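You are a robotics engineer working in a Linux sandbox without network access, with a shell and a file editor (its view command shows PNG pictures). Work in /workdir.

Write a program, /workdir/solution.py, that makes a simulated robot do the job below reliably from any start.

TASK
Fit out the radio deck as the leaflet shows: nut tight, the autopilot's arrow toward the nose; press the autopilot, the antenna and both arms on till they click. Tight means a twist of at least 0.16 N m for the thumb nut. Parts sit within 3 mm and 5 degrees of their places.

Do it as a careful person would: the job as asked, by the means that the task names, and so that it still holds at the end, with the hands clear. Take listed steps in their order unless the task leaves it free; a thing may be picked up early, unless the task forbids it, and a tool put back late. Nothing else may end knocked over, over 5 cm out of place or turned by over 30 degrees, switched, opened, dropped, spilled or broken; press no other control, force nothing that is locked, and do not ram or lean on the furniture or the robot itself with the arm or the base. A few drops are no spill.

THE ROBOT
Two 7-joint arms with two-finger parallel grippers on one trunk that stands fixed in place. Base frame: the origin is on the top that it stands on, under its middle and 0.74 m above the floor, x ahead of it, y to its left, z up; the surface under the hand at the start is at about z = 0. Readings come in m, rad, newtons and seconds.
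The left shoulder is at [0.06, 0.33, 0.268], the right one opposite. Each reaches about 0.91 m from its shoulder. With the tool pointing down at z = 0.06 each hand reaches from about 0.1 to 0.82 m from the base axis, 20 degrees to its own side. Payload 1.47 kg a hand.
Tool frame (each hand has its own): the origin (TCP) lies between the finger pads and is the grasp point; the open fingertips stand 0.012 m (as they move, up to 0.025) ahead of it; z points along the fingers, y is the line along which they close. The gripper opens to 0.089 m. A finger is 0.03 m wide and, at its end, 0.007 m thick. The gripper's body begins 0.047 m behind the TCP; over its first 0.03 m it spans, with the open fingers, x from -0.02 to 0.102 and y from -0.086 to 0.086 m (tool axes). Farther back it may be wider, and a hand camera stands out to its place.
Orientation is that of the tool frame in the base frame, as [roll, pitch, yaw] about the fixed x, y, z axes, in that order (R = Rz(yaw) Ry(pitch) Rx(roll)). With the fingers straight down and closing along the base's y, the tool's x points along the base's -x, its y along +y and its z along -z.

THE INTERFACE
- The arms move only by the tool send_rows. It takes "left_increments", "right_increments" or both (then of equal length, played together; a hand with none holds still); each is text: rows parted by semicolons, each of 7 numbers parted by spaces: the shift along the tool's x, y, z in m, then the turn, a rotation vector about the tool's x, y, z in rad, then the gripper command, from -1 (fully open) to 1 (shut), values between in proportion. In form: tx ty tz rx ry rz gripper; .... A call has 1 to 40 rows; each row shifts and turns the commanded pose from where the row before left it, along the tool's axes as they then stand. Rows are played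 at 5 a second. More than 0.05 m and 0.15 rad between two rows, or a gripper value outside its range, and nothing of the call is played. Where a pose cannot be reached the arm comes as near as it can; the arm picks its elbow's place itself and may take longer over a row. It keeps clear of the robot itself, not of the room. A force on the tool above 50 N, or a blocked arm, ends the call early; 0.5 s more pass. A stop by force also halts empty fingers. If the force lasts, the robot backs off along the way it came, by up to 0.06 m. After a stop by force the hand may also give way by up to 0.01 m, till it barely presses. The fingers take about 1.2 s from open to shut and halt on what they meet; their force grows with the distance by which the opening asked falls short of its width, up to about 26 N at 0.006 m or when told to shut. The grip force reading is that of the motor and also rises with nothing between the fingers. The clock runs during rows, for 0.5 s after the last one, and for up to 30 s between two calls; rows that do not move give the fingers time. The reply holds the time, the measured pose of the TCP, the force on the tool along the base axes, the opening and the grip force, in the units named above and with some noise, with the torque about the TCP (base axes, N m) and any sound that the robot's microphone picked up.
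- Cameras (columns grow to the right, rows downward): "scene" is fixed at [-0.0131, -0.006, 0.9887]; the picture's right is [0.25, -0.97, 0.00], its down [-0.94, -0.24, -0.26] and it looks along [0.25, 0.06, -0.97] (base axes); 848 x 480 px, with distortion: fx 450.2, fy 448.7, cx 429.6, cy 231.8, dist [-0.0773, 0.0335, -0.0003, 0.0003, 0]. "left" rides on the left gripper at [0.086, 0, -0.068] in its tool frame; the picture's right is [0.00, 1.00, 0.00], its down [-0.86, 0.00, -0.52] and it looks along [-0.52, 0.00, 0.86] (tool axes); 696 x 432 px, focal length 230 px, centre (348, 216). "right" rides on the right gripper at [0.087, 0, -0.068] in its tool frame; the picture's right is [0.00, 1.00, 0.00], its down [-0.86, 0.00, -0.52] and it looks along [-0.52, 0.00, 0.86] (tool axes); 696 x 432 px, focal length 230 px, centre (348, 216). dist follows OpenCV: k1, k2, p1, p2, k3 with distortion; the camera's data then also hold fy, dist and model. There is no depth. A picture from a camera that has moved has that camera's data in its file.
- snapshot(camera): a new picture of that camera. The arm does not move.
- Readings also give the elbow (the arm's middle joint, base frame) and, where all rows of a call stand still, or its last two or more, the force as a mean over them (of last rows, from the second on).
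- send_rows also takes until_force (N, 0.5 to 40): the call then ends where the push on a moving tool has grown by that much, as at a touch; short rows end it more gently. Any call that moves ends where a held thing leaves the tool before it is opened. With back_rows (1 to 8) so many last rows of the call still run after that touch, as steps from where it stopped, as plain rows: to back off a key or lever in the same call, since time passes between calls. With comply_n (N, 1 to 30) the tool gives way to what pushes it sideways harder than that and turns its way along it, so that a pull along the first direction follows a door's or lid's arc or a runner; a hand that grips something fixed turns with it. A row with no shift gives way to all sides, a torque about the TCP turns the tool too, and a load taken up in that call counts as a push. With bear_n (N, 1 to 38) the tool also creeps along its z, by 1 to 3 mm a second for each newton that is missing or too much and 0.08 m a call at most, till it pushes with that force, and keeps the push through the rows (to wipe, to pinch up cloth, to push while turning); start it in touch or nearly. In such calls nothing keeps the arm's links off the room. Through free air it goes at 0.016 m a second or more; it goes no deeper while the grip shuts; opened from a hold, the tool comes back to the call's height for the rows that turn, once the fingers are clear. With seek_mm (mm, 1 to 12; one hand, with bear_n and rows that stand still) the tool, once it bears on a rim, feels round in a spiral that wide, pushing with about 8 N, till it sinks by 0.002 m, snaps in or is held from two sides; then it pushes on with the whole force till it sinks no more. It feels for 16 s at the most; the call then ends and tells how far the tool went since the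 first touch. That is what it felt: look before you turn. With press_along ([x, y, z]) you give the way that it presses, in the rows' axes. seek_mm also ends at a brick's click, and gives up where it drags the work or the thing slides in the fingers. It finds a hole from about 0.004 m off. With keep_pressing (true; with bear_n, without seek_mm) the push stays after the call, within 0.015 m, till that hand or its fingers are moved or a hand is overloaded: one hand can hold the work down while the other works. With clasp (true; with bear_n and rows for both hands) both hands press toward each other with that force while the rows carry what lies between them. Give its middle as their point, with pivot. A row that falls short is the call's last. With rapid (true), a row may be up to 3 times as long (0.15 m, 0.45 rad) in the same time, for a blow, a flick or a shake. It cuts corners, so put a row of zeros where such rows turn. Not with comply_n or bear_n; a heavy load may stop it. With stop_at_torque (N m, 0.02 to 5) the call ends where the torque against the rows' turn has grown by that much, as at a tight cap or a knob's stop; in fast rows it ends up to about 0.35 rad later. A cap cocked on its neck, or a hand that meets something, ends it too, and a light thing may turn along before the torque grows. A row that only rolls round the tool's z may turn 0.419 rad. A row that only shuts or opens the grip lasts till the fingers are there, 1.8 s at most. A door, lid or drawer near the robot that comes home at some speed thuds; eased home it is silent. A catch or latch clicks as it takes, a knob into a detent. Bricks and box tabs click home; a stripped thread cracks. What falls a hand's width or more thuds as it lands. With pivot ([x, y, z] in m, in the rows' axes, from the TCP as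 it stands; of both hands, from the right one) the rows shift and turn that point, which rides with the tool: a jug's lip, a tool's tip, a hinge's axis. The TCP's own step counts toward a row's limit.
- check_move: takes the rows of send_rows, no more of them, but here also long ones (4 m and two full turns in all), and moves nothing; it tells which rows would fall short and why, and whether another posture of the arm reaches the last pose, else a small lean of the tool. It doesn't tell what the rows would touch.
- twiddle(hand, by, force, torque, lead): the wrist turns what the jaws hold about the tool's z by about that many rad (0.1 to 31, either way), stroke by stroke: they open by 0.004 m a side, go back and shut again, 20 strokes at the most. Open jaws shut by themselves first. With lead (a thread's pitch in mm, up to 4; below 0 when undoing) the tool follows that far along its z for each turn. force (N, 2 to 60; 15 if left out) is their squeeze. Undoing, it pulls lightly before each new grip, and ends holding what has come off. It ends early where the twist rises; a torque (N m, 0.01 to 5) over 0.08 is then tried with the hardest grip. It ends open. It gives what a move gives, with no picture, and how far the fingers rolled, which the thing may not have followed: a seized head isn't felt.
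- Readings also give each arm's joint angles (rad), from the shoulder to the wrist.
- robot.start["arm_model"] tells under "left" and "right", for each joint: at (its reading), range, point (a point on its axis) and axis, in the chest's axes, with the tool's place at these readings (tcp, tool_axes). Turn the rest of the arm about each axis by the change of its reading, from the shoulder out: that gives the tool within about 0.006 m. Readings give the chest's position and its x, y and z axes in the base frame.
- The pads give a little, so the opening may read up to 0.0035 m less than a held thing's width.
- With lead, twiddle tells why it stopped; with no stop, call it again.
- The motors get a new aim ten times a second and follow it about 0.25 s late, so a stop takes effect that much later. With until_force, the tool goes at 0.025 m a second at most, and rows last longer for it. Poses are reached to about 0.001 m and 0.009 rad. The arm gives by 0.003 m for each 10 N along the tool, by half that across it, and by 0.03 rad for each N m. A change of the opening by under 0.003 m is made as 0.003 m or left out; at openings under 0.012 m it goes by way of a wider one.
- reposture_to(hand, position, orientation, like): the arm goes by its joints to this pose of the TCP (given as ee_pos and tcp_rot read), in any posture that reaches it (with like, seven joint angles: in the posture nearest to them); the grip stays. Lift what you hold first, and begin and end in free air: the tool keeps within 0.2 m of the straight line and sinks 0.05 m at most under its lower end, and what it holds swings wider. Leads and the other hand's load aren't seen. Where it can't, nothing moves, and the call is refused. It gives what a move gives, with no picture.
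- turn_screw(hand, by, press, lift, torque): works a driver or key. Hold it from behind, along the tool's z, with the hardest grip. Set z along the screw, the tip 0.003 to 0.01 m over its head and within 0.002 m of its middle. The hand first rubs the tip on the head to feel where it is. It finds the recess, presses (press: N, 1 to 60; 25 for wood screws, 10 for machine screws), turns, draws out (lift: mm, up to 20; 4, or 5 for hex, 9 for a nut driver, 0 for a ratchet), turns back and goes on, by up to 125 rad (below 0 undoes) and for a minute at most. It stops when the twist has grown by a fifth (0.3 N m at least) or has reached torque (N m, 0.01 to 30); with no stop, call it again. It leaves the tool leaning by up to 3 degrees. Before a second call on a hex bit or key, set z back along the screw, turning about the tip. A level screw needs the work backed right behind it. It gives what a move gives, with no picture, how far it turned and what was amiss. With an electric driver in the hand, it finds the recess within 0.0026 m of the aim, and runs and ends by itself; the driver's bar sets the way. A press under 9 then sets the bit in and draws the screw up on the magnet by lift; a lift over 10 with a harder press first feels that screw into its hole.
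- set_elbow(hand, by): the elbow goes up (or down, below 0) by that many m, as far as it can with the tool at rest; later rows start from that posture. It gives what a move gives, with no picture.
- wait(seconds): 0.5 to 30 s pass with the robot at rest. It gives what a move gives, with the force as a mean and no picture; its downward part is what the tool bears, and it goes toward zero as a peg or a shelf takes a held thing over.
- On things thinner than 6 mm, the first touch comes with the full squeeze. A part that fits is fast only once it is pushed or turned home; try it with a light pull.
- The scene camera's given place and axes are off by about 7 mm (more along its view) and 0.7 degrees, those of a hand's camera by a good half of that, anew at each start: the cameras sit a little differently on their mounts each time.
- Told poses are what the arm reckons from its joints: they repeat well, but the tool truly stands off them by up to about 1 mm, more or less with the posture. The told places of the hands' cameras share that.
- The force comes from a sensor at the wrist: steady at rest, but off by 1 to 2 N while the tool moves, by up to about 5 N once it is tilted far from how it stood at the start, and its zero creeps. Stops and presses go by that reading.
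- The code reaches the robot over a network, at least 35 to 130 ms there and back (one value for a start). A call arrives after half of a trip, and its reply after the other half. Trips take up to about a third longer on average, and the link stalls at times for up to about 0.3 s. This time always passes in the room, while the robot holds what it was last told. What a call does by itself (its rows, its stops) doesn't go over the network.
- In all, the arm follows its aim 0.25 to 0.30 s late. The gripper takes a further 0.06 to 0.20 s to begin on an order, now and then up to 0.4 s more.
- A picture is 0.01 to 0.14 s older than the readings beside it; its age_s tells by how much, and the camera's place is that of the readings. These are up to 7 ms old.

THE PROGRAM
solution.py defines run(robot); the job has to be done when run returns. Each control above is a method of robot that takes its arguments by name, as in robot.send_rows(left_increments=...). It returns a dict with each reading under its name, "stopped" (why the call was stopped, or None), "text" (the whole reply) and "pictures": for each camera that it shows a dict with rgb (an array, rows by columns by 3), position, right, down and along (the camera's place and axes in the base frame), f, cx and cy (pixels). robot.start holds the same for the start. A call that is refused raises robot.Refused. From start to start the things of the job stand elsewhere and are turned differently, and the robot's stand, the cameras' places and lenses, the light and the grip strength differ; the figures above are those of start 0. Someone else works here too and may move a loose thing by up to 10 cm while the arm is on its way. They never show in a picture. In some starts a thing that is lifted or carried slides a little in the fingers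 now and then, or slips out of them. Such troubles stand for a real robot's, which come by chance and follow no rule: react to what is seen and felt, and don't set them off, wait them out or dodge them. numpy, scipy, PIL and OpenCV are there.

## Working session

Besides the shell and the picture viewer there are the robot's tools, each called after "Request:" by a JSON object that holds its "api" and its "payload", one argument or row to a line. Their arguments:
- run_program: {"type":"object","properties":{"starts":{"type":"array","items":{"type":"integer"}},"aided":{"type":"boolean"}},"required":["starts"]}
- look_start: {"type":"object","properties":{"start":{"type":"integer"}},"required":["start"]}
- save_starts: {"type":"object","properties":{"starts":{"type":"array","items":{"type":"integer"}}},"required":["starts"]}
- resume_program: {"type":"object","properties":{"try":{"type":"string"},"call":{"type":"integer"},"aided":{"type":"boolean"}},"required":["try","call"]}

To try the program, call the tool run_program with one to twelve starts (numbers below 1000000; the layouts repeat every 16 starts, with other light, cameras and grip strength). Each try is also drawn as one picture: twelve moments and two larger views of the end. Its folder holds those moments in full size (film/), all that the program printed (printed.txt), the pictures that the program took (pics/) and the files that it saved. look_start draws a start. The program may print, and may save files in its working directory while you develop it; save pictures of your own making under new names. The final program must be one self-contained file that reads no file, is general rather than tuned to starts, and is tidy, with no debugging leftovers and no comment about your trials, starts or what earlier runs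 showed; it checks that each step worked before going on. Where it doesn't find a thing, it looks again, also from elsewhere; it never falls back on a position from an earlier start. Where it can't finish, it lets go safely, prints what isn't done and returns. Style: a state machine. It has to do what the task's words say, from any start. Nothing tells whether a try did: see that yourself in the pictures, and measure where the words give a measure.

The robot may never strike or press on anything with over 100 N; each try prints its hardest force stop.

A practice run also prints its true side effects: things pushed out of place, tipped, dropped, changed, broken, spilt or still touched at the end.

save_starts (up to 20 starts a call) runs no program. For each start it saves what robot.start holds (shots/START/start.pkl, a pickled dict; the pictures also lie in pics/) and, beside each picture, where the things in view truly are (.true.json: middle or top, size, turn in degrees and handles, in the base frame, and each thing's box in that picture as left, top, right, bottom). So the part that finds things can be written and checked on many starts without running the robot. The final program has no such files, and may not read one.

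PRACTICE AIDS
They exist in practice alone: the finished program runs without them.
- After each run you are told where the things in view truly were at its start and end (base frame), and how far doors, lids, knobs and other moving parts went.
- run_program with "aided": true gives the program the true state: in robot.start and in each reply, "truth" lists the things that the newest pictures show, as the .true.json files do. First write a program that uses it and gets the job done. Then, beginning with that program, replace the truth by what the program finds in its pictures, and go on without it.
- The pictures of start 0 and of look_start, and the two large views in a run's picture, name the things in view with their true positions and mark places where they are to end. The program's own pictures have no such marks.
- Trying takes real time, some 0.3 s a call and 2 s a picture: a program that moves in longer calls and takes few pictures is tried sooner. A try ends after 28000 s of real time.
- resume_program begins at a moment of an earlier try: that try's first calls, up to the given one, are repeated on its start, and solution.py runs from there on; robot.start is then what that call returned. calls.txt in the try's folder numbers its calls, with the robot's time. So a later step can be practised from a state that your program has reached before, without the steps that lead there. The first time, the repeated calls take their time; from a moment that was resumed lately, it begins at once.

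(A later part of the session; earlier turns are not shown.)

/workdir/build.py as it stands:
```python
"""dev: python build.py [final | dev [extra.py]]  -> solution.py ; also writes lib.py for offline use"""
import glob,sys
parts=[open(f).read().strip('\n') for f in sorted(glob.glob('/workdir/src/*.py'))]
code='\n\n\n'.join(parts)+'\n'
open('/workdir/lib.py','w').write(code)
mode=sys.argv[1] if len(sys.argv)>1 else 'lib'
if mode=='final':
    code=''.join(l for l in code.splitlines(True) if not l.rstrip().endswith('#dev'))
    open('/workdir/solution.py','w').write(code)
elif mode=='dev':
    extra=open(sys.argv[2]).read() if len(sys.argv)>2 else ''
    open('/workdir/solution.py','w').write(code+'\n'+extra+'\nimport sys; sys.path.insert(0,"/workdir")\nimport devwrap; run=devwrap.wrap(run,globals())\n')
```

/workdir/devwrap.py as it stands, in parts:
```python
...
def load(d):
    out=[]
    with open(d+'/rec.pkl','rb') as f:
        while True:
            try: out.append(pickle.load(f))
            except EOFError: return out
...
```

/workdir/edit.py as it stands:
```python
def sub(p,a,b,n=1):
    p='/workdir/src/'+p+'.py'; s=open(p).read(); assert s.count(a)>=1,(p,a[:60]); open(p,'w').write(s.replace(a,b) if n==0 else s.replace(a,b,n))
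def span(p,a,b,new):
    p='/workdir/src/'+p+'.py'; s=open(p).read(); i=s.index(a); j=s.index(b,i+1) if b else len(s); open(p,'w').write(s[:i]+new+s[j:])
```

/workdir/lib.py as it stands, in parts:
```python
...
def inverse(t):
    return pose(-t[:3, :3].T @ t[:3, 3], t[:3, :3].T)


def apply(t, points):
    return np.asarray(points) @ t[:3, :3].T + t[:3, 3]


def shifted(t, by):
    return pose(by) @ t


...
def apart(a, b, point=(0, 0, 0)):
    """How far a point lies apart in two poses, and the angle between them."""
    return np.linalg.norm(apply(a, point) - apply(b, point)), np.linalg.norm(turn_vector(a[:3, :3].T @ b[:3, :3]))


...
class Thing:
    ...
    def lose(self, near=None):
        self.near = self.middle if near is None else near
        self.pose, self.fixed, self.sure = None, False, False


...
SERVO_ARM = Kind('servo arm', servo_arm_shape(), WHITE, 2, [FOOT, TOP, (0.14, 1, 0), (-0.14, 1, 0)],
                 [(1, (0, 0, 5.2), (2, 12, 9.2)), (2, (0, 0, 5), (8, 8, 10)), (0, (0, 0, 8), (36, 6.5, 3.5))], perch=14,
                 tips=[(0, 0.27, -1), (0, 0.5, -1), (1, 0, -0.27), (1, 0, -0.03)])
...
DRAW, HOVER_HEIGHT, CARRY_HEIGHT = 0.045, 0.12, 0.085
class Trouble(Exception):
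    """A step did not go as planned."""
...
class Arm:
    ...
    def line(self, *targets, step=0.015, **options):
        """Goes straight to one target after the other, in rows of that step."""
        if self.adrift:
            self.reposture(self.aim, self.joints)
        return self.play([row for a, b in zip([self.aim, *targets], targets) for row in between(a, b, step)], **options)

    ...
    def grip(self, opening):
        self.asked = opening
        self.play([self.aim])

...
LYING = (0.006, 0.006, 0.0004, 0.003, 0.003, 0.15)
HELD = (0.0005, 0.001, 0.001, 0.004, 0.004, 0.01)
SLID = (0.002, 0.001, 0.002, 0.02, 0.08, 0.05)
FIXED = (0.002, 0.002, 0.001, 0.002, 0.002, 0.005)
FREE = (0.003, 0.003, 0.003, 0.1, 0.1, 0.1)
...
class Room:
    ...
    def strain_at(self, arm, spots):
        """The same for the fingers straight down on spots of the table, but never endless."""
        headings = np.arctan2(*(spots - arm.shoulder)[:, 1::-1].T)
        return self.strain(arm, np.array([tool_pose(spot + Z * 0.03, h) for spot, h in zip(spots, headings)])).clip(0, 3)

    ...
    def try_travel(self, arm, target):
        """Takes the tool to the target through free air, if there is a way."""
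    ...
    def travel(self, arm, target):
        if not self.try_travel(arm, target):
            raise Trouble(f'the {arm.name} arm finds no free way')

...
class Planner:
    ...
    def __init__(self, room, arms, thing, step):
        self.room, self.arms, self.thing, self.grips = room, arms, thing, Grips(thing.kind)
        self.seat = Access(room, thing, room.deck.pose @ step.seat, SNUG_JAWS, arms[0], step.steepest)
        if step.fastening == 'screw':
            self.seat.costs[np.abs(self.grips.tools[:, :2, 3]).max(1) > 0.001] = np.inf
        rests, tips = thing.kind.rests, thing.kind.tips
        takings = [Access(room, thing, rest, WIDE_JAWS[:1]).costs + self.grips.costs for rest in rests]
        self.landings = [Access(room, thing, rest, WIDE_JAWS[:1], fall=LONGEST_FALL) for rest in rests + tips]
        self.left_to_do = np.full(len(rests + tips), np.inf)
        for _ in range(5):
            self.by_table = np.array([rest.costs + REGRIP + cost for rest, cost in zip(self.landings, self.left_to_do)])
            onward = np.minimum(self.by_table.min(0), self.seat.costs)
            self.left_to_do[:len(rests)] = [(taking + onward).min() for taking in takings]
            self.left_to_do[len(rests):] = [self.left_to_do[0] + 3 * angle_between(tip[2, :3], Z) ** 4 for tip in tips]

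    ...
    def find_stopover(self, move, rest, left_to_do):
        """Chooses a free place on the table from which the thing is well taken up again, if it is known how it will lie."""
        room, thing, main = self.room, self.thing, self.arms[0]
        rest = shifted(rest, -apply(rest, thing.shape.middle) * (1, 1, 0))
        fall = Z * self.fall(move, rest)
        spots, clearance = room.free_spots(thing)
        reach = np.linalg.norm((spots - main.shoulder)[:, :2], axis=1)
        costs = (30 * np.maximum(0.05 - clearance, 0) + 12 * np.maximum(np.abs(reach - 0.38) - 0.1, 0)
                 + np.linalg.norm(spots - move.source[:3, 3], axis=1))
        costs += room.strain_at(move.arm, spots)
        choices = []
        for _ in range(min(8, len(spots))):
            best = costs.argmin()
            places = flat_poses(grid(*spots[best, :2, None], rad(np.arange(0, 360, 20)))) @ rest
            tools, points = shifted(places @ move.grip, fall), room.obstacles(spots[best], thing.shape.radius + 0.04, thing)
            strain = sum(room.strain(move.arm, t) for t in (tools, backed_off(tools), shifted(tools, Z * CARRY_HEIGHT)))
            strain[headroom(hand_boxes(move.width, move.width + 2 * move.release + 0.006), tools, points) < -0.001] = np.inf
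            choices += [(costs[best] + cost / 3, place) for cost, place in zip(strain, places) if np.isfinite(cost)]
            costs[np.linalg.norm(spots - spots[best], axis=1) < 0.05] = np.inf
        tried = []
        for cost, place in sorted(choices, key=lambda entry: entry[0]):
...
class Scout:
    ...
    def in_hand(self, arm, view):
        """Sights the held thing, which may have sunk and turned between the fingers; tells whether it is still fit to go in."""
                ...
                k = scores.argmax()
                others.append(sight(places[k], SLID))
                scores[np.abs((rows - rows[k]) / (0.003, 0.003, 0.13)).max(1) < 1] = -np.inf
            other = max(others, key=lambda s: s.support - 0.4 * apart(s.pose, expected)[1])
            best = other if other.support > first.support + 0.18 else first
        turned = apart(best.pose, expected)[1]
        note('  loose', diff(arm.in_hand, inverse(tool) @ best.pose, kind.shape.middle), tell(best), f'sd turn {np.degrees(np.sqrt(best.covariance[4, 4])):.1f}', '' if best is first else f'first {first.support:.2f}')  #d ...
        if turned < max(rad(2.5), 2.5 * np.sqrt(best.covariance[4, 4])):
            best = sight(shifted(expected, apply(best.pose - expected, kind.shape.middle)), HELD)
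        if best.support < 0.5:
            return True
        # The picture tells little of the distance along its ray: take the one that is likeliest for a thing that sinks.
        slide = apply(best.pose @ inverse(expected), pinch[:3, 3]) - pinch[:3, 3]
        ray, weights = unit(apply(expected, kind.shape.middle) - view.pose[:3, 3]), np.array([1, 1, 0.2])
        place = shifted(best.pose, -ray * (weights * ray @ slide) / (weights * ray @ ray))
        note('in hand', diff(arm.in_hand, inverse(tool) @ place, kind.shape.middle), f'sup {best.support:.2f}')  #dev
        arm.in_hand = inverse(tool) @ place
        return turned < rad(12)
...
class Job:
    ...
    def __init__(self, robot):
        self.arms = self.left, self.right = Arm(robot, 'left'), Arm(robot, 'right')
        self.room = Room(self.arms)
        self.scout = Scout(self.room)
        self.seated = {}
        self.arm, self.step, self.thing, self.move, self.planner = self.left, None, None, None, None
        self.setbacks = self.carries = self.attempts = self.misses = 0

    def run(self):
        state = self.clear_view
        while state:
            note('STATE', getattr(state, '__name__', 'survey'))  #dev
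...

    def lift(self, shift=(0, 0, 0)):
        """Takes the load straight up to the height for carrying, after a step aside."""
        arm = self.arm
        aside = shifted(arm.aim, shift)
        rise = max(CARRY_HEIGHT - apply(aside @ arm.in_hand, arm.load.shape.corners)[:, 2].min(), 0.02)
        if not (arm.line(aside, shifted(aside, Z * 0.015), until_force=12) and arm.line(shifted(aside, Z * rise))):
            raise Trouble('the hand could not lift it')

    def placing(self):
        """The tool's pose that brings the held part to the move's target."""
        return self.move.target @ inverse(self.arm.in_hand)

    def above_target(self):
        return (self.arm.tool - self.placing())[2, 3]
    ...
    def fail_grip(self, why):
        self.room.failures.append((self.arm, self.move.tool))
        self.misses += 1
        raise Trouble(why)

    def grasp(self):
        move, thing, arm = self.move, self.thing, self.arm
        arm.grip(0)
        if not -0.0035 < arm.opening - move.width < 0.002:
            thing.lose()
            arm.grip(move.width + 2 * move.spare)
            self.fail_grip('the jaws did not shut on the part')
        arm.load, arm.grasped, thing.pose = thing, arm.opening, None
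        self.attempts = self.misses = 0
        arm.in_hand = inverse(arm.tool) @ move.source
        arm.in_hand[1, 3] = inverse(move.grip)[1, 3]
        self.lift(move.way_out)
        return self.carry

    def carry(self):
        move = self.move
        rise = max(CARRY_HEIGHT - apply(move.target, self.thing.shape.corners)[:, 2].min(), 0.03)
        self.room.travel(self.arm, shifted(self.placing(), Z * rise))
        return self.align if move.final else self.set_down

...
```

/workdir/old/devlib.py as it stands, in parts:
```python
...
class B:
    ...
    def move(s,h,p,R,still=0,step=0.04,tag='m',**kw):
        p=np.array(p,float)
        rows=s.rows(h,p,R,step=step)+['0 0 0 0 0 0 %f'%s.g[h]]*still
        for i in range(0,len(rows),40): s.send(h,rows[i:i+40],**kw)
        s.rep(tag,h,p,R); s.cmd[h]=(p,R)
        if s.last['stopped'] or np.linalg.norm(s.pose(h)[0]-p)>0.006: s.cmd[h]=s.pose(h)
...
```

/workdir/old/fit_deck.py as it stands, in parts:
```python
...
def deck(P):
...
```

```bash
cd /workdir; cat > /tmp/e.py <<'E'
from edit import *
sub('i_plan',"""        if step.fastening == 'screw':
            self.seat.costs[""","""        self.seat.costs += 1.5 * np.maximum(self.grips.costs - 2, 0)
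        if step.fastening == 'screw':
            self.seat.costs[""")
sub('i_plan',"""        costs += room.strain_at(move.arm, spots)
""","""        costs += room.strain_at(move.arm, spots)
        for _, failed in room.failures:
            costs += 3 * (np.linalg.norm((spots - failed[:3, 3])[:, :2], axis=1) < 0.08)
""")
sub('g_find',"HELD = (0.0005, 0.001, 0.001, 0.004, 0.004, 0.01)\n","HELD = (0.0005, 0.001, 0.001, 0.004, 0.004, 0.01)\nSWIVELLED = (*HELD[:5], 0.04)\n")
sub('j_eyes',"kind.shape.middle)), HELD)","kind.shape.middle)),\n                         SWIVELLED if kind is SERVO_ARM else HELD)")
sub('k_job',"""    def lift(self, shift=(0, 0, 0)):
        \"\"\"Takes the load straight up to the height for carrying, after a step aside.\"\"\"
        arm = self.arm
        aside = shifted(arm.aim, shift)
        rise = max(CARRY_HEIGHT - apply(aside @ arm.in_hand, arm.load.shape.corners)[:, 2].min(), 0.02)
        if not (arm.line(aside, shifted(aside, Z * 0.015), until_force=12) and arm.line(shifted(aside, Z * rise))):
            raise Trouble('the hand could not lift it')
""","""    def lift(self, shift=(0, 0, 0)):
        \"\"\"Takes the load straight up to the height for carrying, after a step aside; lets go of it if it is caught.\"\"\"
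        arm = self.arm
        aside, place = shifted(arm.aim, shift), arm.aim @ arm.in_hand
        rise = max(CARRY_HEIGHT - apply(aside @ arm.in_hand, arm.load.shape.corners)[:, 2].min(), 0.002)
        snapped_in = self.step.fastening == 'click' and apart(place, self.room.deck.pose @ self.step.seat)[0] < 0.004
        if not arm.line(aside, shifted(aside, Z * min(rise, 0.015)), until_force=35 if snapped_in else 12):
            self.thing.lose(place[:3, 3])
            arm.load = None
            arm.grip(self.move.width + 2 * self.move.spare)
            self.fail_grip('it is caught and does not come up')
        arm.line(shifted(aside, Z * rise))
""")
sub('k_job',"""        self.attempts = self.misses = 0
        arm.in_hand = inverse(arm.tool) @ move.source
        arm.in_hand[1, 3] = inverse(move.grip)[1, 3]
        self.lift(move.way_out)
""","""        arm.in_hand = inverse(arm.tool) @ move.source
        arm.in_hand[1, 3] = inverse(move.grip)[1, 3]
        self.attempts = 0
        self.lift(move.way_out)
        self.misses = 0
""")
sub('k_job',"""        self.room.travel(self.arm, shifted(self.placing(), Z * rise))
        return""","""        if not self.room.try_travel(self.arm, shifted(self.placing(), Z * rise)):
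            self.room.failures.append((self.arm, self.placing()))
            raise Trouble('there is no free way to carry it')
        return""")
E
./py /tmp/e.py; ./py build.py dev; (./py dev/t_plan.py 0,1,2,3,4,5 > /tmp/p3.txt 2>&1 &  ./py dev/t_plan.py 6,7,8,9,11,13 > /tmp/p4.txt 2>&1; wait); cat /tmp/p1.txt /tmp/p2.txt | sed 's/ [0-9.]*s l c[0-9.]*//' > /tmp/o1;  cat /tmp/p3.txt /tmp/p4.txt | sed 's/ [0-9.]*s l c[0-9.]*//' > /tmp/o2; diff -U99 /tmp/o1 /tmp/o2 | grep "^+\|START" | cut -c1-230
```

```text
+++ /tmp/o2	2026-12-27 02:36:41.632033620 +0000
 START 0 14825
 START 1 8674
 START 2 12874
 START 3 14838
 START 4 13783
 START 5 16022
+  rear servo     w20 tilt0>0 tip[ 6.  0. 28.] sp6.0/3.0 out[15.  6.  2.]
 START 6 14734
+  clamp bar      w13 tilt30>30 tip[-23.   0.  12.] sp6.0/6.0 via [0.18 0.01] up1.0 | l c0.6 w13 tilt0>0 tip[0. 0. 5.] sp6.0/3.0
 START 7 13220
 START 8 11973
+  autopilot      w36 tilt15>15 tip[20.  0.  9.] sp6.0/3.0 out[-15.   6.   2.]
 START 9 12611
 START 11 9196
+  rear servo     w20 tilt0>0 tip[-6.  0.  4.] sp6.0/6.0 out[8. 0. 2.] via [0.44 0.15] up1.0 | l c2.0 w20 tilt0>0 tip[ 6.  0. 28.] sp6.0/3.0
 START 13 8280
+  front servo    w20 tilt30>30 tip[-3.  0. 35.] sp6.0/1.8
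+  front servo ar w36 tilt30>30 tip[ 0. -9.  1.] sp6.0/3.0
```

```bash
cd /workdir; cat > /tmp/e.py <<'E'
from edit import *
sub('k_job',"""        snapped_in = self.step.fastening == 'click' and apart(place, self.room.deck.pose @ self.step.seat)[0] < 0.004
""","""        in_seat = np.linalg.norm((place - self.room.deck.pose @ self.step.seat)[:2, 3]) < 0.006
""")
sub('k_job',"35 if snapped_in else 12","35 if in_seat else 12")
E
./py /tmp/e.py; ./py build.py dev
```

```text
(no output)
```

Request:
{"api": "run_program", "payload": {
  "starts": [29,30,31,32,33,34,35,36,37]
}}

```text
start 29: the program ran to its end; ended at 719 s after 345 calls; force stops 1, the hardest at 50 N; side effects: none; picture: runs/025_start29/film.png
truly, at the start (base frame, m): tail servo middle [0.349, 0.19, 0.022], turned -99.0 degrees; tail servo middle [0.185, 0.284, 0.022], turned -7.0 degrees; clamp bar middle [0.149, 0.196, 0.007], turned -83.0 degrees; battery pack middle [0.212, 0.545, 0.01], turned -62.0 degrees; servo arm middle [0.17, 0.445, 0.019], turned -62.0 degrees; servo arm middle [0.22, 0.349, 0.019], turned -62.0 degrees; thumb nut middle [0.176, 0.214, 0.01], turned 154.0 degrees; autopilot middle [0.302, 0.639, 0.009], turned 176.0 degrees; satellite antenna middle [0.409, 0.424, 0.021], turned 30.0 degrees; yellow lead plug middle [0.319, 0.028, 0.005], turned -90.0 degrees; yellow lead plug middle [0.319, -0.02, 0.005], turned -90.0 degrees; blue lead plug middle [0.319, -0.088, 0.005], turned -90.0 degrees; yellow signal lead middle [0.225, 0.004, 0.003]; blue mailer right inner wall middle [0.167, 0.831, 0.002], turned to 0.0 degrees (shut 90.0, open 0.0); wiring chart middle [0.578, -0.17, 0.133], turned -90.0 degrees; blue mailer right wall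 top middle [0.167, 0.865, 0.002], turned to 0.0 degrees (shut 90.0, open 0.0)
truly, at the end (base frame, m): tail servo middle [0.312, 0.312, 0.03], turned 0.0 degrees; tail servo middle [0.312, 0.368, 0.03], turned 0.0 degrees; clamp bar middle [0.304, 0.34, 0.044], turned 90.0 degrees; battery pack middle [0.312, 0.484, 0.044], turned -90.0 degrees; servo arm middle [0.322, 0.368, 0.052], turned -180.0 degrees; servo arm middle [0.322, 0.312, 0.051], turned 1.0 degrees; thumb nut middle [0.303, 0.34, 0.061], turned 139.0 degrees; autopilot middle [0.312, 0.424, 0.045], turned -90.0 degrees; satellite antenna middle [0.312, 0.542, 0.066], turned 55.0 degrees; peg strip middle [0.189, 0.393, 0.01], turned -63.0 degrees; radio deck leaflet middle [0.58, 0.475, 0.133], turned -91.0 degrees; antenna holder middle [0.402, 0.635, 0.01], turned -90.0 degrees; receiver box middle [0.337, 0.81, 0.009], turned 0.0 degrees; yellow lead plug middle [0.319, 0.028, 0.005], turned -90.0 degrees; blue lead plug middle [0.319, -0.136, 0.005], turned -90.0 degrees; wiring chart middle [0.578, -0.17, 0.133], turned -90.0 degrees
truly, parts that move: blue mailer right inner wall turns from 90 (shut) to 0 (open) degrees: 0 at the start, 0 to 0 on the way, 0 at the end; blue mailer right wall top turns from 90 (shut) to 0 (open) degrees: 0 at the start, 0 to 0 on the way, 0 at the end; blue mailer right front ear turns from 90 (shut) to 0 (open) degrees: -0 at the start, -0 to -0 on the way, -0 at the end; blue mailer right outer wall turns from 90 (shut) to 0 (open) degrees: -0 at the start, -0 to -0 on the way, -0 at the end; blue mailer right back ear turns from 90 (shut) to 0 (open) degrees: 0 at the start, 0 to 0 on the way, 0 at the end; blue mailer right lid wing turns from 90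 (shut) to 0 (open) degrees: 0 at the start, 0 to 0 on the way, 0 at the end
rear servo arm: something is in the way where it was to be put down
The radio deck is fitted out.

start 30: the program ran to its end; ended at 601 s after 278 calls; force stops 0; side effects: none; picture: runs/025_start30/film.png
truly, at the start (base frame, m): tail servo middle [0.475, -0.06, 0.022], turned 54.0 degrees; tail servo middle [0.303, -0.093, 0.022], turned 87.0 degrees; clamp bar middle [0.134, 0.1, 0.007], turned -33.0 degrees; battery pack middle [0.244, 0.351, 0.01], turned 109.0 degrees; servo arm middle [0.217, 0.089, 0.019], turned -66.0 degrees; servo arm middle [0.261, -0.009, 0.019], turned -66.0 degrees; thumb nut middle [0.393, 0.02, 0.01], turned 94.0 degrees; autopilot middle [0.168, 0.258, 0.009], turned 160.0 degrees; satellite antenna middle [0.45, 0.199, 0.021], turned 19.0 degrees; antenna holder middle [0.452, 0.385, 0.01], turned -90.0 degrees; radio deck leaflet middle [0.632, 0.153, 0.133], turned -89.0 degrees; yellow lead plug middle [0.369, -0.222, 0.005], turned -90.0 degrees; peg strip middle [0.239, 0.04, 0.01], turned -66.0 degrees; yellow lead plug middle [0.369, -0.27, 0.005], turned -90.0 degrees; yellow signal lead middle [0.275, -0.246, 0.003]; receiver box middle [0.387, 0.56, 0.009], turned 0.0 degrees
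truly, at the end (base frame, m): tail servo middle [0.362, 0.118, 0.03], turned 0.0 degrees; tail servo middle [0.362, 0.062, 0.03], turned 0.0 degrees; clamp bar middle [0.354, 0.089, 0.044], turned -91.0 degrees; battery pack middle [0.362, 0.234, 0.044], turned 90.0 degrees; servo arm middle [0.372, 0.118, 0.051], turned -180.0 degrees; servo arm middle [0.372, 0.062, 0.051], turned -180.0 degrees; thumb nut middle [0.353, 0.09, 0.061], turned -79.0 degrees; autopilot middle [0.362, 0.174, 0.045], turned -90.0 degrees; satellite antenna middle [0.362, 0.292, 0.066], turned -11.0 degrees; peg strip middle [0.239, 0.04, 0.01], turned -66.0 degrees; radio deck leaflet middle [0.632, 0.153, 0.133], turned -89.0 degrees; blue lead plug middle [0.369, -0.386, 0.005], turned -90.0 degrees; blue signal lead middle [0.275, -0.362, 0.003]; blue lead plug middle [0.369, -0.338, 0.005], turned -90.0 degrees; receiver box middle [0.387, 0.56, 0.009], turned 0.0 degrees; yellow lead plug middle [0.369, -0.222, 0.005], turned -90.0 degrees
truly, parts that move: blue mailer right inner wall turns from 90 (shut) to 0 (open) degrees: 0 at the start, 0 to 0 on the way, 0 at the end; blue mailer right lid wing turns from 90 (shut) to 0 (open) degrees: 0 at the start, 0 to 0 on the way, 0 at the end; blue mailer right back ear turns from 90 (shut) to 0 (open) degrees: 0 at the start, 0 to 0 on the way, 0 at the end; blue mailer right wall top turns from 90 (shut) to 0 (open) degrees: 0 at the start, 0 to 0 on the way, 0 at the end; blue mailer right outer wall turns from 90 (shut) to 0 (open) degrees: -0 at the start, -0 to -0 on the way, -0 at the end; blue mailer right front ear turns from 90 (shut) to 0 (open) degrees: -0 at the start, -0 to -0 on the way, -0 at the end
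The radio deck is fitted out.

start 31: the program ran to its end; ended at 538 s after 247 calls; force stops 0; side effects: none; picture: runs/025_start31/film.png
truly, at the start (base frame, m): tail servo middle [0.112, 0.035, 0.022], turned 129.0 degrees; tail servo middle [0.186, 0.123, 0.022], turned 86.0 degrees; clamp bar middle [0.262, 0.266, 0.007], turned -108.0 degrees; battery pack middle [0.47, 0.215, 0.01], turned 167.0 degrees; servo arm middle [0.252, 0.116, 0.019], turned -87.0 degrees; servo arm middle [0.259, 0.009, 0.019], turned -87.0 degrees; thumb nut middle [0.347, -0.163, 0.01], turned 64.0 degrees; autopilot middle [0.309, 0.353, 0.009], turned -110.0 degrees; satellite antenna middle [0.465, 0.306, 0.021], turned 45.0 degrees; antenna holder middle [0.452, 0.385, 0.01], turned -90.0 degrees; radio deck leaflet middle [0.623, 0.232, 0.133], turned -92.0 degrees; receiver box middle [0.387, 0.56, 0.009], turned 0.0 degrees; peg strip middle [0.256, 0.063, 0.01], turned -87.0 degrees; blue mailer right inner wall middle [0.217, 0.581, 0.002], turned to 0.0 degrees (shut 90.0, open 0.0); yellow lead plug middle [0.369, -0.222, 0.005], turned -90.0 degrees; blue mailer right wall top middle [0.217, 0.615, 0.002], turned to 0.0 degrees (shut 90.0, open 0.0)
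truly, at the end (base frame, m): tail servo middle [0.362, 0.118, 0.03], turned 0.0 degrees; tail servo middle [0.362, 0.062, 0.03], turned 0.0 degrees; clamp bar middle [0.353, 0.089, 0.044], turned -90.0 degrees; battery pack middle [0.362, 0.234, 0.044], turned -90.0 degrees; servo arm middle [0.372, 0.062, 0.052], turned 180.0 degrees; servo arm middle [0.372, 0.118, 0.052], turned 180.0 degrees; thumb nut middle [0.353, 0.09, 0.061], turned 41.0 degrees; autopilot middle [0.362, 0.174, 0.045], turned -90.0 degrees; satellite antenna middle [0.362, 0.292, 0.066], turned -41.0 degrees; peg strip middle [0.256, 0.062, 0.01], turned -87.0 degrees; radio deck leaflet middle [0.623, 0.232, 0.133], turned -92.0 degrees; antenna holder middle [0.452, 0.385, 0.01], turned -90.0 degrees; blue lead plug middle [0.369, -0.386, 0.005], turned -90.0 degrees; blue signal lead middle [0.275, -0.362, 0.003]; blue lead plug middle [0.369, -0.338, 0.005], turned -90.0 degrees; receiver box middle [0.387, 0.56, 0.009], turned 0.0 degrees
truly, parts that move: blue mailer right inner wall turns from 90 (shut) to 0 (open) degrees: 0 at the start, 0 to 0 on the way, 0 at the end; blue mailer right wall top turns from 90 (shut) to 0 (open) degrees: 0 at the start, 0 to 0 on the way, 0 at the end; blue mailer right lid wing turns from 90 (shut) to 0 (open) degrees: 0 at the start, 0 to 0 on the way, 0 at the end; blue mailer right back ear turns from 90 (shut) to 0 (open) degrees: 0 at the start, 0 to 0 on the way, 0 at the end; blue mailer right outer wall turns from 90 (shut) to 0 (open) degrees: -0 at the start, -0 to -0 on the way, -0 at the end
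The radio deck is fitted out.

start 32: the program ran to its end; ended at 554 s after 246 calls; force stops 0; side effects: none; picture: runs/025_start32/film.png
truly, at the start (base frame, m): tail servo middle [0.27, -0.152, 0.022], turned -102.0 degrees; tail servo middle [0.372, -0.183, 0.022], turned -96.0 degrees; clamp bar middle [0.167, -0.119, 0.007], turned 131.0 degrees; battery pack middle [0.405, 0.187, 0.01], turned 40.0 degrees; servo arm middle [0.163, 0.072, 0.019], turned -108.0 degrees; servo arm middle [0.13, -0.031, 0.019], turned -108.0 degrees; thumb nut middle [0.394, 0.255, 0.01], turned -177.0 degrees; autopilot middle [0.176, 0.139, 0.009], turned 84.0 degrees; satellite antenna middle [0.21, 0.353, 0.021], turned -147.0 degrees; radio deck leaflet middle [0.572, 0.118, 0.133], turned -92.0 degrees; antenna holder middle [0.402, 0.335, 0.01], turned -90.0 degrees; receiver box middle [0.337, 0.51, 0.009], turned 0.0 degrees; blue mailer right inner wall middle [0.167, 0.531, 0.002], turned to 0.0 degrees (shut 90.0, open 0.0)
truly, at the end (base frame, m): tail servo middle [0.312, 0.068, 0.03], turned 0.0 degrees; tail servo middle [0.312, 0.012, 0.03], turned 0.0 degrees; clamp bar middle [0.304, 0.039, 0.044], turned 89.0 degrees; battery pack middle [0.312, 0.184, 0.044], turned 90.0 degrees; servo arm middle [0.322, 0.012, 0.052], turned 180.0 degrees; servo arm middle [0.322, 0.068, 0.052], turned -179.0 degrees; thumb nut middle [0.303, 0.04, 0.061], turned -36.0 degrees; autopilot middle [0.312, 0.124, 0.045], turned -90.0 degrees; satellite antenna middle [0.312, 0.242, 0.066], turned -45.0 degrees; peg strip middle [0.146, 0.021, 0.01], turned -108.0 degrees; radio deck leaflet middle [0.572, 0.118, 0.133], turned -92.0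 degrees; blue lead plug middle [0.319, -0.436, 0.005], turned -90.0 degrees; blue lead plug middle [0.319, -0.388, 0.005], turned -90.0 degrees; blue signal lead middle [0.225, -0.412, 0.003]; wiring chart middle [0.578, -0.47, 0.133], turned -90.0 degrees; receiver box middle [0.337, 0.51, 0.009], turned 0.0 degrees
truly, parts that move: blue mailer right inner wall turns from 90 (shut) to 0 (open) degrees: 0 at the start, 0 to 0 on the way, 0 at the end; blue mailer right lid wing turns from 90 (shut) to 0 (open) degrees: 0 at the start, 0 to 0 on the way, 0 at the end; blue mailer right back ear turns from 90 (shut) to 0 (open) degrees: 0 at the start, 0 to 0 on the way, 0 at the end; blue mailer right wall top turns from 90 (shut) to 0 (open) degrees: 0 at the start, 0 to 0 on the way, 0 at the end; blue mailer right outer wall turns from 90 (shut) to 0 (open) degrees: -0 at the start, -0 to -0 on the way, -0 at the end
The radio deck is fitted out.

start 33: the program ran to its end; ended at 994 s after 516 calls; force stops 0; side effects: none; picture: runs/025_start33/film.png
truly, at the start (base frame, m): tail servo middle [0.15, 0.276, 0.022], turned 144.0 degrees; tail servo middle [0.424, 0.166, 0.022], turned 37.0 degrees; clamp bar middle [0.251, 0.142, 0.007], turned -40.0 degrees; battery pack middle [0.202, 0.673, 0.01], turned 18.0 degrees; servo arm middle [0.257, 0.413, 0.019], turned -89.0 degrees; servo arm middle [0.259, 0.305, 0.019], turned -89.0 degrees; thumb nut middle [0.456, 0.491, 0.01], turned -94.0 degrees; autopilot middle [0.36, 0.541, 0.009], turned -49.0 degrees; satellite antenna middle [0.167, 0.582, 0.021], turned 96.0 degrees; wiring chart middle [0.628, -0.22, 0.133], turned -90.0 degrees; blue lead plug middle [0.369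, -0.186, 0.005], turned -90.0 degrees; blue lead plug middle [0.369, -0.138, 0.005], turned -90.0 degrees; yellow lead plug middle [0.369, -0.07, 0.005], turned -90.0 degrees; blue signal lead middle [0.275, -0.162, 0.003]; blue mailer right front ear middle [0.13, 0.86, 0.002], turned to -0.0 degrees (shut 90.0, open 0.0); blue mailer right inner wall middle [0.217, 0.781, 0.002], turned to 0.0 degrees (shut 90.0, open 0.0)
truly, at the end (base frame, m): tail servo middle [0.362, 0.318, 0.03], turned 0.0 degrees; tail servo middle [0.362, 0.262, 0.03], turned 0.0 degrees; clamp bar middle [0.353, 0.289, 0.044], turned -90.0 degrees; battery pack middle [0.362, 0.434, 0.044], turned -90.0 degrees; servo arm middle [0.372, 0.318, 0.052], turned 0.0 degrees; servo arm middle [0.372, 0.262, 0.052], turned 0.0 degrees; thumb nut middle [0.353, 0.29, 0.061], turned -164.0 degrees; autopilot middle [0.362, 0.374, 0.045], turned -90.0 degrees; satellite antenna middle [0.362, 0.492, 0.066], turned 64.0 degrees; peg strip middle [0.258, 0.359, 0.01], turned -89.0 degrees; radio deck leaflet middle [0.621, 0.37, 0.133], turned -90.0 degrees; antenna holder middle [0.452, 0.585, 0.01], turned -90.0 degrees; receiver box middle [0.387, 0.76, 0.009], turned 0.0 degrees; blue lead plug middle [0.369, -0.186, 0.005], turned -90.0 degrees; blue signal lead middle [0.275, -0.162, 0.003]; yellow lead plug middle [0.369, -0.022, 0.005], turned -90.0 degrees
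truly, parts that move: blue mailer right front ear turns from 90 (shut) to 0 (open) degrees: -0 at the start, -0 to -0 on the way, -0 at the end; blue mailer right inner wall turns from 90 (shut) to 0 (open) degrees: 0 at the start, 0 to 0 on the way, 0 at the end; blue mailer right wall top turns from 90 (shut) to 0 (open) degrees: 0 at the start, 0 to 0 on the way, 0 at the end; blue mailer right outer wall turns from 90 (shut) to 0 (open) degrees: -0 at the start, -0 to -0 on the way, -0 at the end; blue mailer right lid wing turns from 90 (shut) to 0 (open) degrees: 0 at the start, 0 to 0 on the way, 0 at the end; blue mailer right back ear turns from 90 (shut) to 0 (open) degrees: 0 at the start, 0 to 0 on the way, 0 at the end; blue mailer front wall turns from 90 (shut) to 0 (open) degrees: 0 at the start, 0 to 0 on the way, 0 at the end; blue mailer back wall turns from 90 (shut) to 0 (open) degrees: -0 at the start, -0 to -0 on the way, -0 at the end
rear servo: the servo slipped out of the fingers
rear servo: the hand met something on its way down
rear servo: the hand met something on its way down
rear servo: the hand met something on its way down
rear servo: the hand met something on its way down
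rear servo: the servo slipped out of the fingers
antenna: the antenna slipped out of the fingers
The radio deck is fitted out.

start 34: the program ran to its end; ended at 526 s after 230 calls; force stops 0; side effects: none; picture: runs/025_start34/film.png
truly, at the start (base frame, m): tail servo middle [0.315, 0.001, 0.022], turned 44.0 degrees; tail servo middle [0.209, 0.225, 0.022], turned 15.0 degrees; clamp bar middle [0.422, 0.2, 0.007], turned -171.0 degrees; battery pack middle [0.176, 0.422, 0.01], turned 175.0 degrees; servo arm middle [0.18, 0.12, 0.019], turned -81.0 degrees; servo arm middle [0.198, 0.013, 0.019], turned -81.0 degrees; thumb nut middle [0.387, 0.258, 0.01], turned -83.0 degrees; autopilot middle [0.28, 0.395, 0.009], turned 140.0 degrees; satellite antenna middle [0.301, 0.475, 0.021], turned -154.0 degrees; blue mailer right front ear middle [0.08, 0.71, 0.002], turned to -0.0 degrees (shut 90.0, open 0.0); blue mailer front wall middle [0.079, 0.825, 0.002], turned to 0.0 degrees (shut 90.0, open 0.0); blue mailer right outer wall middle [0.167, 0.7, 0.002], turned to -0.0 degrees (shut 90.0, open 0.0); blue mailer right wall top middle [0.167, 0.665, 0.002], turned to 0.0 degrees (shut 90.0, open 0.0); blue mailer middle [0.167, 0.825, 0.002], turned -90.0 degrees; blue mailer right inner wall middle [0.167, 0.631, 0.002], turned to 0.0 degrees (shut 90.0, open 0.0); blue mailer right back ear middle [0.254, 0.71, 0.002], turned to 0.0 degrees (shut 90.0, open 0.0)
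truly, at the end (base frame, m): tail servo middle [0.312, 0.168, 0.03], turned 0.0 degrees; tail servo middle [0.312, 0.112, 0.03], turned 0.0 degrees; clamp bar middle [0.303, 0.14, 0.044], turned -91.0 degrees; battery pack middle [0.312, 0.284, 0.044], turned 90.0 degrees; servo arm middle [0.322, 0.112, 0.052], turned 180.0 degrees; servo arm middle [0.322, 0.168, 0.052], turned 179.0 degrees; thumb nut middle [0.303, 0.14, 0.061], turned -155.0 degrees; autopilot middle [0.312, 0.224, 0.045], turned -90.0 degrees; satellite antenna middle [0.312, 0.342, 0.066], turned 45.0 degrees; peg strip middle [0.189, 0.067, 0.01], turned -81.0 degrees; radio deck leaflet middle [0.578, 0.252, 0.133], turned -90.0 degrees; antenna holder middle [0.402, 0.435, 0.01], turned -90.0 degrees; blue lead plug middle [0.319, -0.336, 0.005], turned -90.0 degrees; blue lead plug middle [0.319, -0.288, 0.005], turned -90.0 degrees; blue signal lead middle [0.225, -0.312, 0.003]; wiring chart middle [0.578, -0.37, 0.133], turned -90.0 degrees
truly, parts that move: blue mailer right front ear turns from 90 (shut) to 0 (open) degrees: -0 at the start, -0 to -0 on the way, -0 at the end; blue mailer front wall turns from 90 (shut) to 0 (open) degrees: 0 at the start, 0 to 0 on the way, 0 at the end; blue mailer right outer wall turns from 90 (shut) to 0 (open) degrees: -0 at the start, -0 to -0 on the way, -0 at the end; blue mailer right wall top turns from 90 (shut) to 0 (open) degrees: 0 at the start, 0 to 0 on the way, 0 at the end; blue mailer right inner wall turns from 90 (shut) to 0 (open) degrees: 0 at the start, 0 to 0 on the way, 0 at the end; blue mailer right back ear turns from 90 (shut) to 0 (open) degrees: 0 at the start, 0 to 0 on the way, 0 at the end; blue mailer right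 lid wing turns from 90 (shut) to 0 (open) degrees: 0 at the start, 0 to 0 on the way, 0 at the end
The radio deck is fitted out.

start 35: the program ran to its end; ended at 534 s after 240 calls; force stops 0; side effects: none; picture: runs/025_start35/film.png
truly, at the start (base frame, m): tail servo middle [0.44, -0.016, 0.022], turned 167.0 degrees; tail servo middle [0.447, 0.106, 0.022], turned 24.0 degrees; clamp bar middle [0.254, 0.336, 0.007], turned -112.0 degrees; battery pack middle [0.341, 0.375, 0.01], turned -145.0 degrees; servo arm middle [0.173, 0.234, 0.019], turned -76.0 degrees; servo arm middle [0.199, 0.129, 0.019], turned -76.0 degrees; thumb nut middle [0.251, -0.038, 0.01], turned -135.0 degrees; autopilot middle [0.478, 0.277, 0.009], turned 3.0 degrees; satellite antenna middle [0.473, 0.453, 0.021], turned 121.0 degrees; receiver box middle [0.387, 0.56, 0.009], turned 0.0 degrees; blue mailer right lid wing middle [0.392, 0.67, 0.002], turned to 0.0 degrees (shut 90.0, open 0.0); antenna holder middle [0.452, 0.385, 0.01], turned -90.0 degrees; blue mailer right back ear middle [0.304, 0.66, 0.002], turned to 0.0 degrees (shut 90.0, open 0.0); blue mailer right inner wall middle [0.217, 0.581, 0.002], turned to 0.0 degrees (shut 90.0, open 0.0); radio deck leaflet middle [0.628, 0.211, 0.133], turned -92.0 degrees; blue mailer right wall top middle [0.217, 0.615, 0.002], turned to 0.0 degrees (shut 90.0, open 0.0)
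truly, at the end (base frame, m): tail servo middle [0.362, 0.062, 0.03], turned 0.0 degrees; tail servo middle [0.362, 0.118, 0.03], turned 0.0 degrees; clamp bar middle [0.353, 0.089, 0.044], turned 90.0 degrees; battery pack middle [0.362, 0.234, 0.044], turned -90.0 degrees; servo arm middle [0.372, 0.062, 0.051], turned 0.0 degrees; servo arm middle [0.372, 0.118, 0.051], turned 180.0 degrees; thumb nut middle [0.353, 0.09, 0.061], turned 165.0 degrees; autopilot middle [0.362, 0.174, 0.045], turned -90.0 degrees; satellite antenna middle [0.362, 0.292, 0.066], turned -42.0 degrees; peg strip middle [0.186, 0.181, 0.01], turned -76.0 degrees; radio deck leaflet middle [0.628, 0.211, 0.133], turned -92.0 degrees; blue lead plug middle [0.369, -0.386, 0.005], turned -90.0 degrees; blue signal lead middle [0.275, -0.362, 0.003]; blue lead plug middle [0.369, -0.338, 0.005], turned -90.0 degrees; receiver box middle [0.387, 0.56, 0.009], turned 0.0 degrees; yellow lead plug middle [0.369, -0.222, 0.005], turned -90.0 degrees
truly, parts that move: blue mailer right lid wing turns from 90 (shut) to 0 (open) degrees: 0 at the start, 0 to 0 on the way, 0 at the end; blue mailer right back ear turns from 90 (shut) to 0 (open) degrees: 0 at the start, 0 to 0 on the way, 0 at the end; blue mailer right inner wall turns from 90 (shut) to 0 (open) degrees: 0 at the start, 0 to 0 on the way, 0 at the end; blue mailer right wall top turns from 90 (shut) to 0 (open) degrees: 0 at the start, 0 to 0 on the way, 0 at the end; blue mailer right outer wall turns from 90 (shut) to 0 (open) degrees: -0 at the start, -0 to -0 on the way, -0 at the end; blue mailer tuck flap turns from 90 (shut) to 0 (open) degrees: -0 at the start, -0 to -0 on the way, -0 at the end
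The radio deck is fitted out.

start 36: the program ran to its end; ended at 709 s after 330 calls; force stops 0; side effects: none; picture: runs/025_start36/film.png
truly, at the start (base frame, m): tail servo middle [0.12, 0.021, 0.022], turned -80.0 degrees; tail servo middle [0.312, -0.219, 0.022], turned -42.0 degrees; clamp bar middle [0.255, -0.101, 0.007], turned 158.0 degrees; battery pack middle [0.08, 0.164, 0.01], turned -166.0 degrees; servo arm middle [0.205, 0.095, 0.019], turned -98.0 degrees; servo arm middle [0.189, -0.012, 0.019], turned -98.0 degrees; thumb nut middle [0.397, 0.221, 0.012], turned -95.0 degrees; autopilot middle [0.273, 0.335, 0.009], turned -162.0 degrees; satellite antenna middle [0.506, 0.372, 0.021], turned 90.0 degrees; radio deck leaflet middle [0.572, 0.03, 0.133], turned -92.0 degrees; antenna holder middle [0.402, 0.335, 0.01], turned -90.0 degrees; receiver box middle [0.337, 0.51, 0.009], turned 0.0 degrees; peg strip middle [0.197, 0.041, 0.01], turned -98.0 degrees; yellow lead plug middle [0.319, -0.272, 0.005], turned -90.0 degrees; blue mailer right lid wing middle [0.342, 0.62, 0.002], turned to 0.0 degrees (shut 90.0, open 0.0); blue mailer right back ear middle [0.253, 0.61, 0.002], turned to 0.0 degrees (shut 90.0, open 0.0)
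truly, at the end (base frame, m): tail servo middle [0.312, 0.068, 0.03], turned 0.0 degrees; tail servo middle [0.312, 0.012, 0.03], turned 0.0 degrees; clamp bar middle [0.304, 0.04, 0.044], turned 90.0 degrees; battery pack middle [0.311, 0.185, 0.044], turned -90.0 degrees; servo arm middle [0.322, 0.012, 0.052], turned -180.0 degrees; servo arm middle [0.322, 0.068, 0.052], turned -180.0 degrees; thumb nut middle [0.303, 0.04, 0.061], turned -48.0 degrees; autopilot middle [0.312, 0.124, 0.045], turned -90.0 degrees; satellite antenna middle [0.312, 0.242, 0.066], turned -19.0 degrees; peg strip middle [0.197, 0.042, 0.01], turned -98.0 degrees; radio deck leaflet middle [0.572, 0.03, 0.133], turned -92.0 degrees; antenna holder middle [0.402, 0.335, 0.01], turned -90.0 degrees; blue lead plug middle [0.319, -0.436, 0.005], turned -90.0 degrees; blue lead plug middle [0.319, -0.388, 0.005], turned -90.0 degrees; blue signal lead middle [0.226, -0.412, 0.003]; wiring chart middle [0.578, -0.47, 0.133], turned -90.0 degrees
truly, parts that move: blue mailer right lid wing turns from 90 (shut) to 0 (open) degrees: 0 at the start, 0 to 0 on the way, 0 at the end; blue mailer right back ear turns from 90 (shut) to 0 (open) degrees: 0 at the start, 0 to 0 on the way, 0 at the end; blue mailer right inner wall turns from 90 (shut) to 0 (open) degrees: 0 at the start, 0 to 0 on the way, 0 at the end; blue mailer right wall top turns from 90 (shut) to 0 (open) degrees: 0 at the start, 0 to 0 on the way, 0 at the end; blue mailer right outer wall turns from 90 (shut) to 0 (open) degrees: -0 at the start, -0 to -0 on the way, -0 at the end; blue mailer right front ear turns from 90 (shut) to 0 (open) degrees: -0 at the start, -0 to -0 on the way, -0 at the end; blue mailer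 lid turns from 90 (shut) to 0 (open) degrees: -0 at the start, -0 to -0 on the way, -0 at the end; blue mailer tuck flap turns from 90 (shut) to 0 (open) degrees: -0 at the start, -0 to -0 on the way, -0 at the end
antenna: the hand does not get over it
antenna: the hand does not get over it
antenna: the hand does not get over it
antenna: the hand does not get over it
The radio deck is fitted out.

start 37: the program ran to its end; ended at 696 s after 322 calls; force stops 0; side effects: none; picture: runs/025_start37/film.png
truly, at the start (base frame, m): tail servo middle [0.243, 0.211, 0.022], turned -56.0 degrees; tail servo middle [0.431, 0.205, 0.022], turned -1.0 degrees; clamp bar middle [0.088, 0.066, 0.007], turned 65.0 degrees; battery pack middle [0.173, 0.251, 0.01], turned -27.0 degrees; servo arm middle [0.221, 0.127, 0.019], turned -94.0 degrees; servo arm middle [0.213, 0.019, 0.019], turned -94.0 degrees; thumb nut middle [0.082, 0.096, 0.011], turned -121.0 degrees; autopilot middle [0.446, 0.468, 0.009], turned -28.0 degrees; satellite antenna middle [0.479, 0.139, 0.014], turned -47.0 degrees; radio deck leaflet middle [0.606, 0.157, 0.133], turned -89.0 degrees; receiver box middle [0.387, 0.56, 0.009], turned 0.0 degrees; antenna holder middle [0.452, 0.385, 0.01], turned -90.0 degrees; blue mailer right lid wing middle [0.392, 0.67, 0.002], turned to 0.0 degrees (shut 90.0, open 0.0); blue mailer right back ear middle [0.304, 0.66, 0.002], turned to 0.0 degrees (shut 90.0, open 0.0); blue mailer right inner wall middle [0.217, 0.581, 0.002], turned to 0.0 degrees (shut 90.0, open 0.0); blue mailer right wall top middle [0.217, 0.615, 0.002], turned to 0.0 degrees (shut 90.0, open 0.0)
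truly, at the end (base frame, m): tail servo middle [0.362, 0.118, 0.03], turned 0.0 degrees; tail servo middle [0.362, 0.061, 0.03], turned 0.0 degrees; clamp bar middle [0.354, 0.09, 0.044], turned 90.0 degrees; battery pack middle [0.362, 0.234, 0.044], turned 90.0 degrees; servo arm middle [0.372, 0.061, 0.051], turned -180.0 degrees; servo arm middle [0.372, 0.118, 0.051], turned 0.0 degrees; thumb nut middle [0.353, 0.09, 0.061], turned -159.0 degrees; autopilot middle [0.362, 0.174, 0.045], turned -90.0 degrees; satellite antenna middle [0.362, 0.292, 0.066], turned -101.0 degrees; peg strip middle [0.217, 0.073, 0.01], turned -94.0 degrees; radio deck leaflet middle [0.606, 0.157, 0.133], turned -89.0 degrees; antenna holder middle [0.452, 0.385, 0.01], turned -90.0 degrees; blue lead plug middle [0.369, -0.386, 0.005], turned -90.0 degrees; blue signal lead middle [0.275, -0.362, 0.003]; blue lead plug middle [0.369, -0.338, 0.005], turned -90.0 degrees; yellow lead plug middle [0.369, -0.222, 0.005], turned -90.0 degrees
truly, parts that move: blue mailer right lid wing turns from 90 (shut) to 0 (open) degrees: 0 at the start, 0 to 0 on the way, 0 at the end; blue mailer right back ear turns from 90 (shut) to 0 (open) degrees: 0 at the start, 0 to 0 on the way, 0 at the end; blue mailer right inner wall turns from 90 (shut) to 0 (open) degrees: 0 at the start, 0 to 0 on the way, 0 at the end; blue mailer right wall top turns from 90 (shut) to 0 (open) degrees: 0 at the start, 0 to 0 on the way, 0 at the end; blue mailer right outer wall turns from 90 (shut) to 0 (open) degrees: -0 at the start, -0 to -0 on the way, -0 at the end; blue mailer back wall turns from 90 (shut) to 0 (open) degrees: -0 at the start, -0 to -0 on the way, -0 at the end
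autopilot: the autopilot slipped out of the fingers
The radio deck is fitted out.
```

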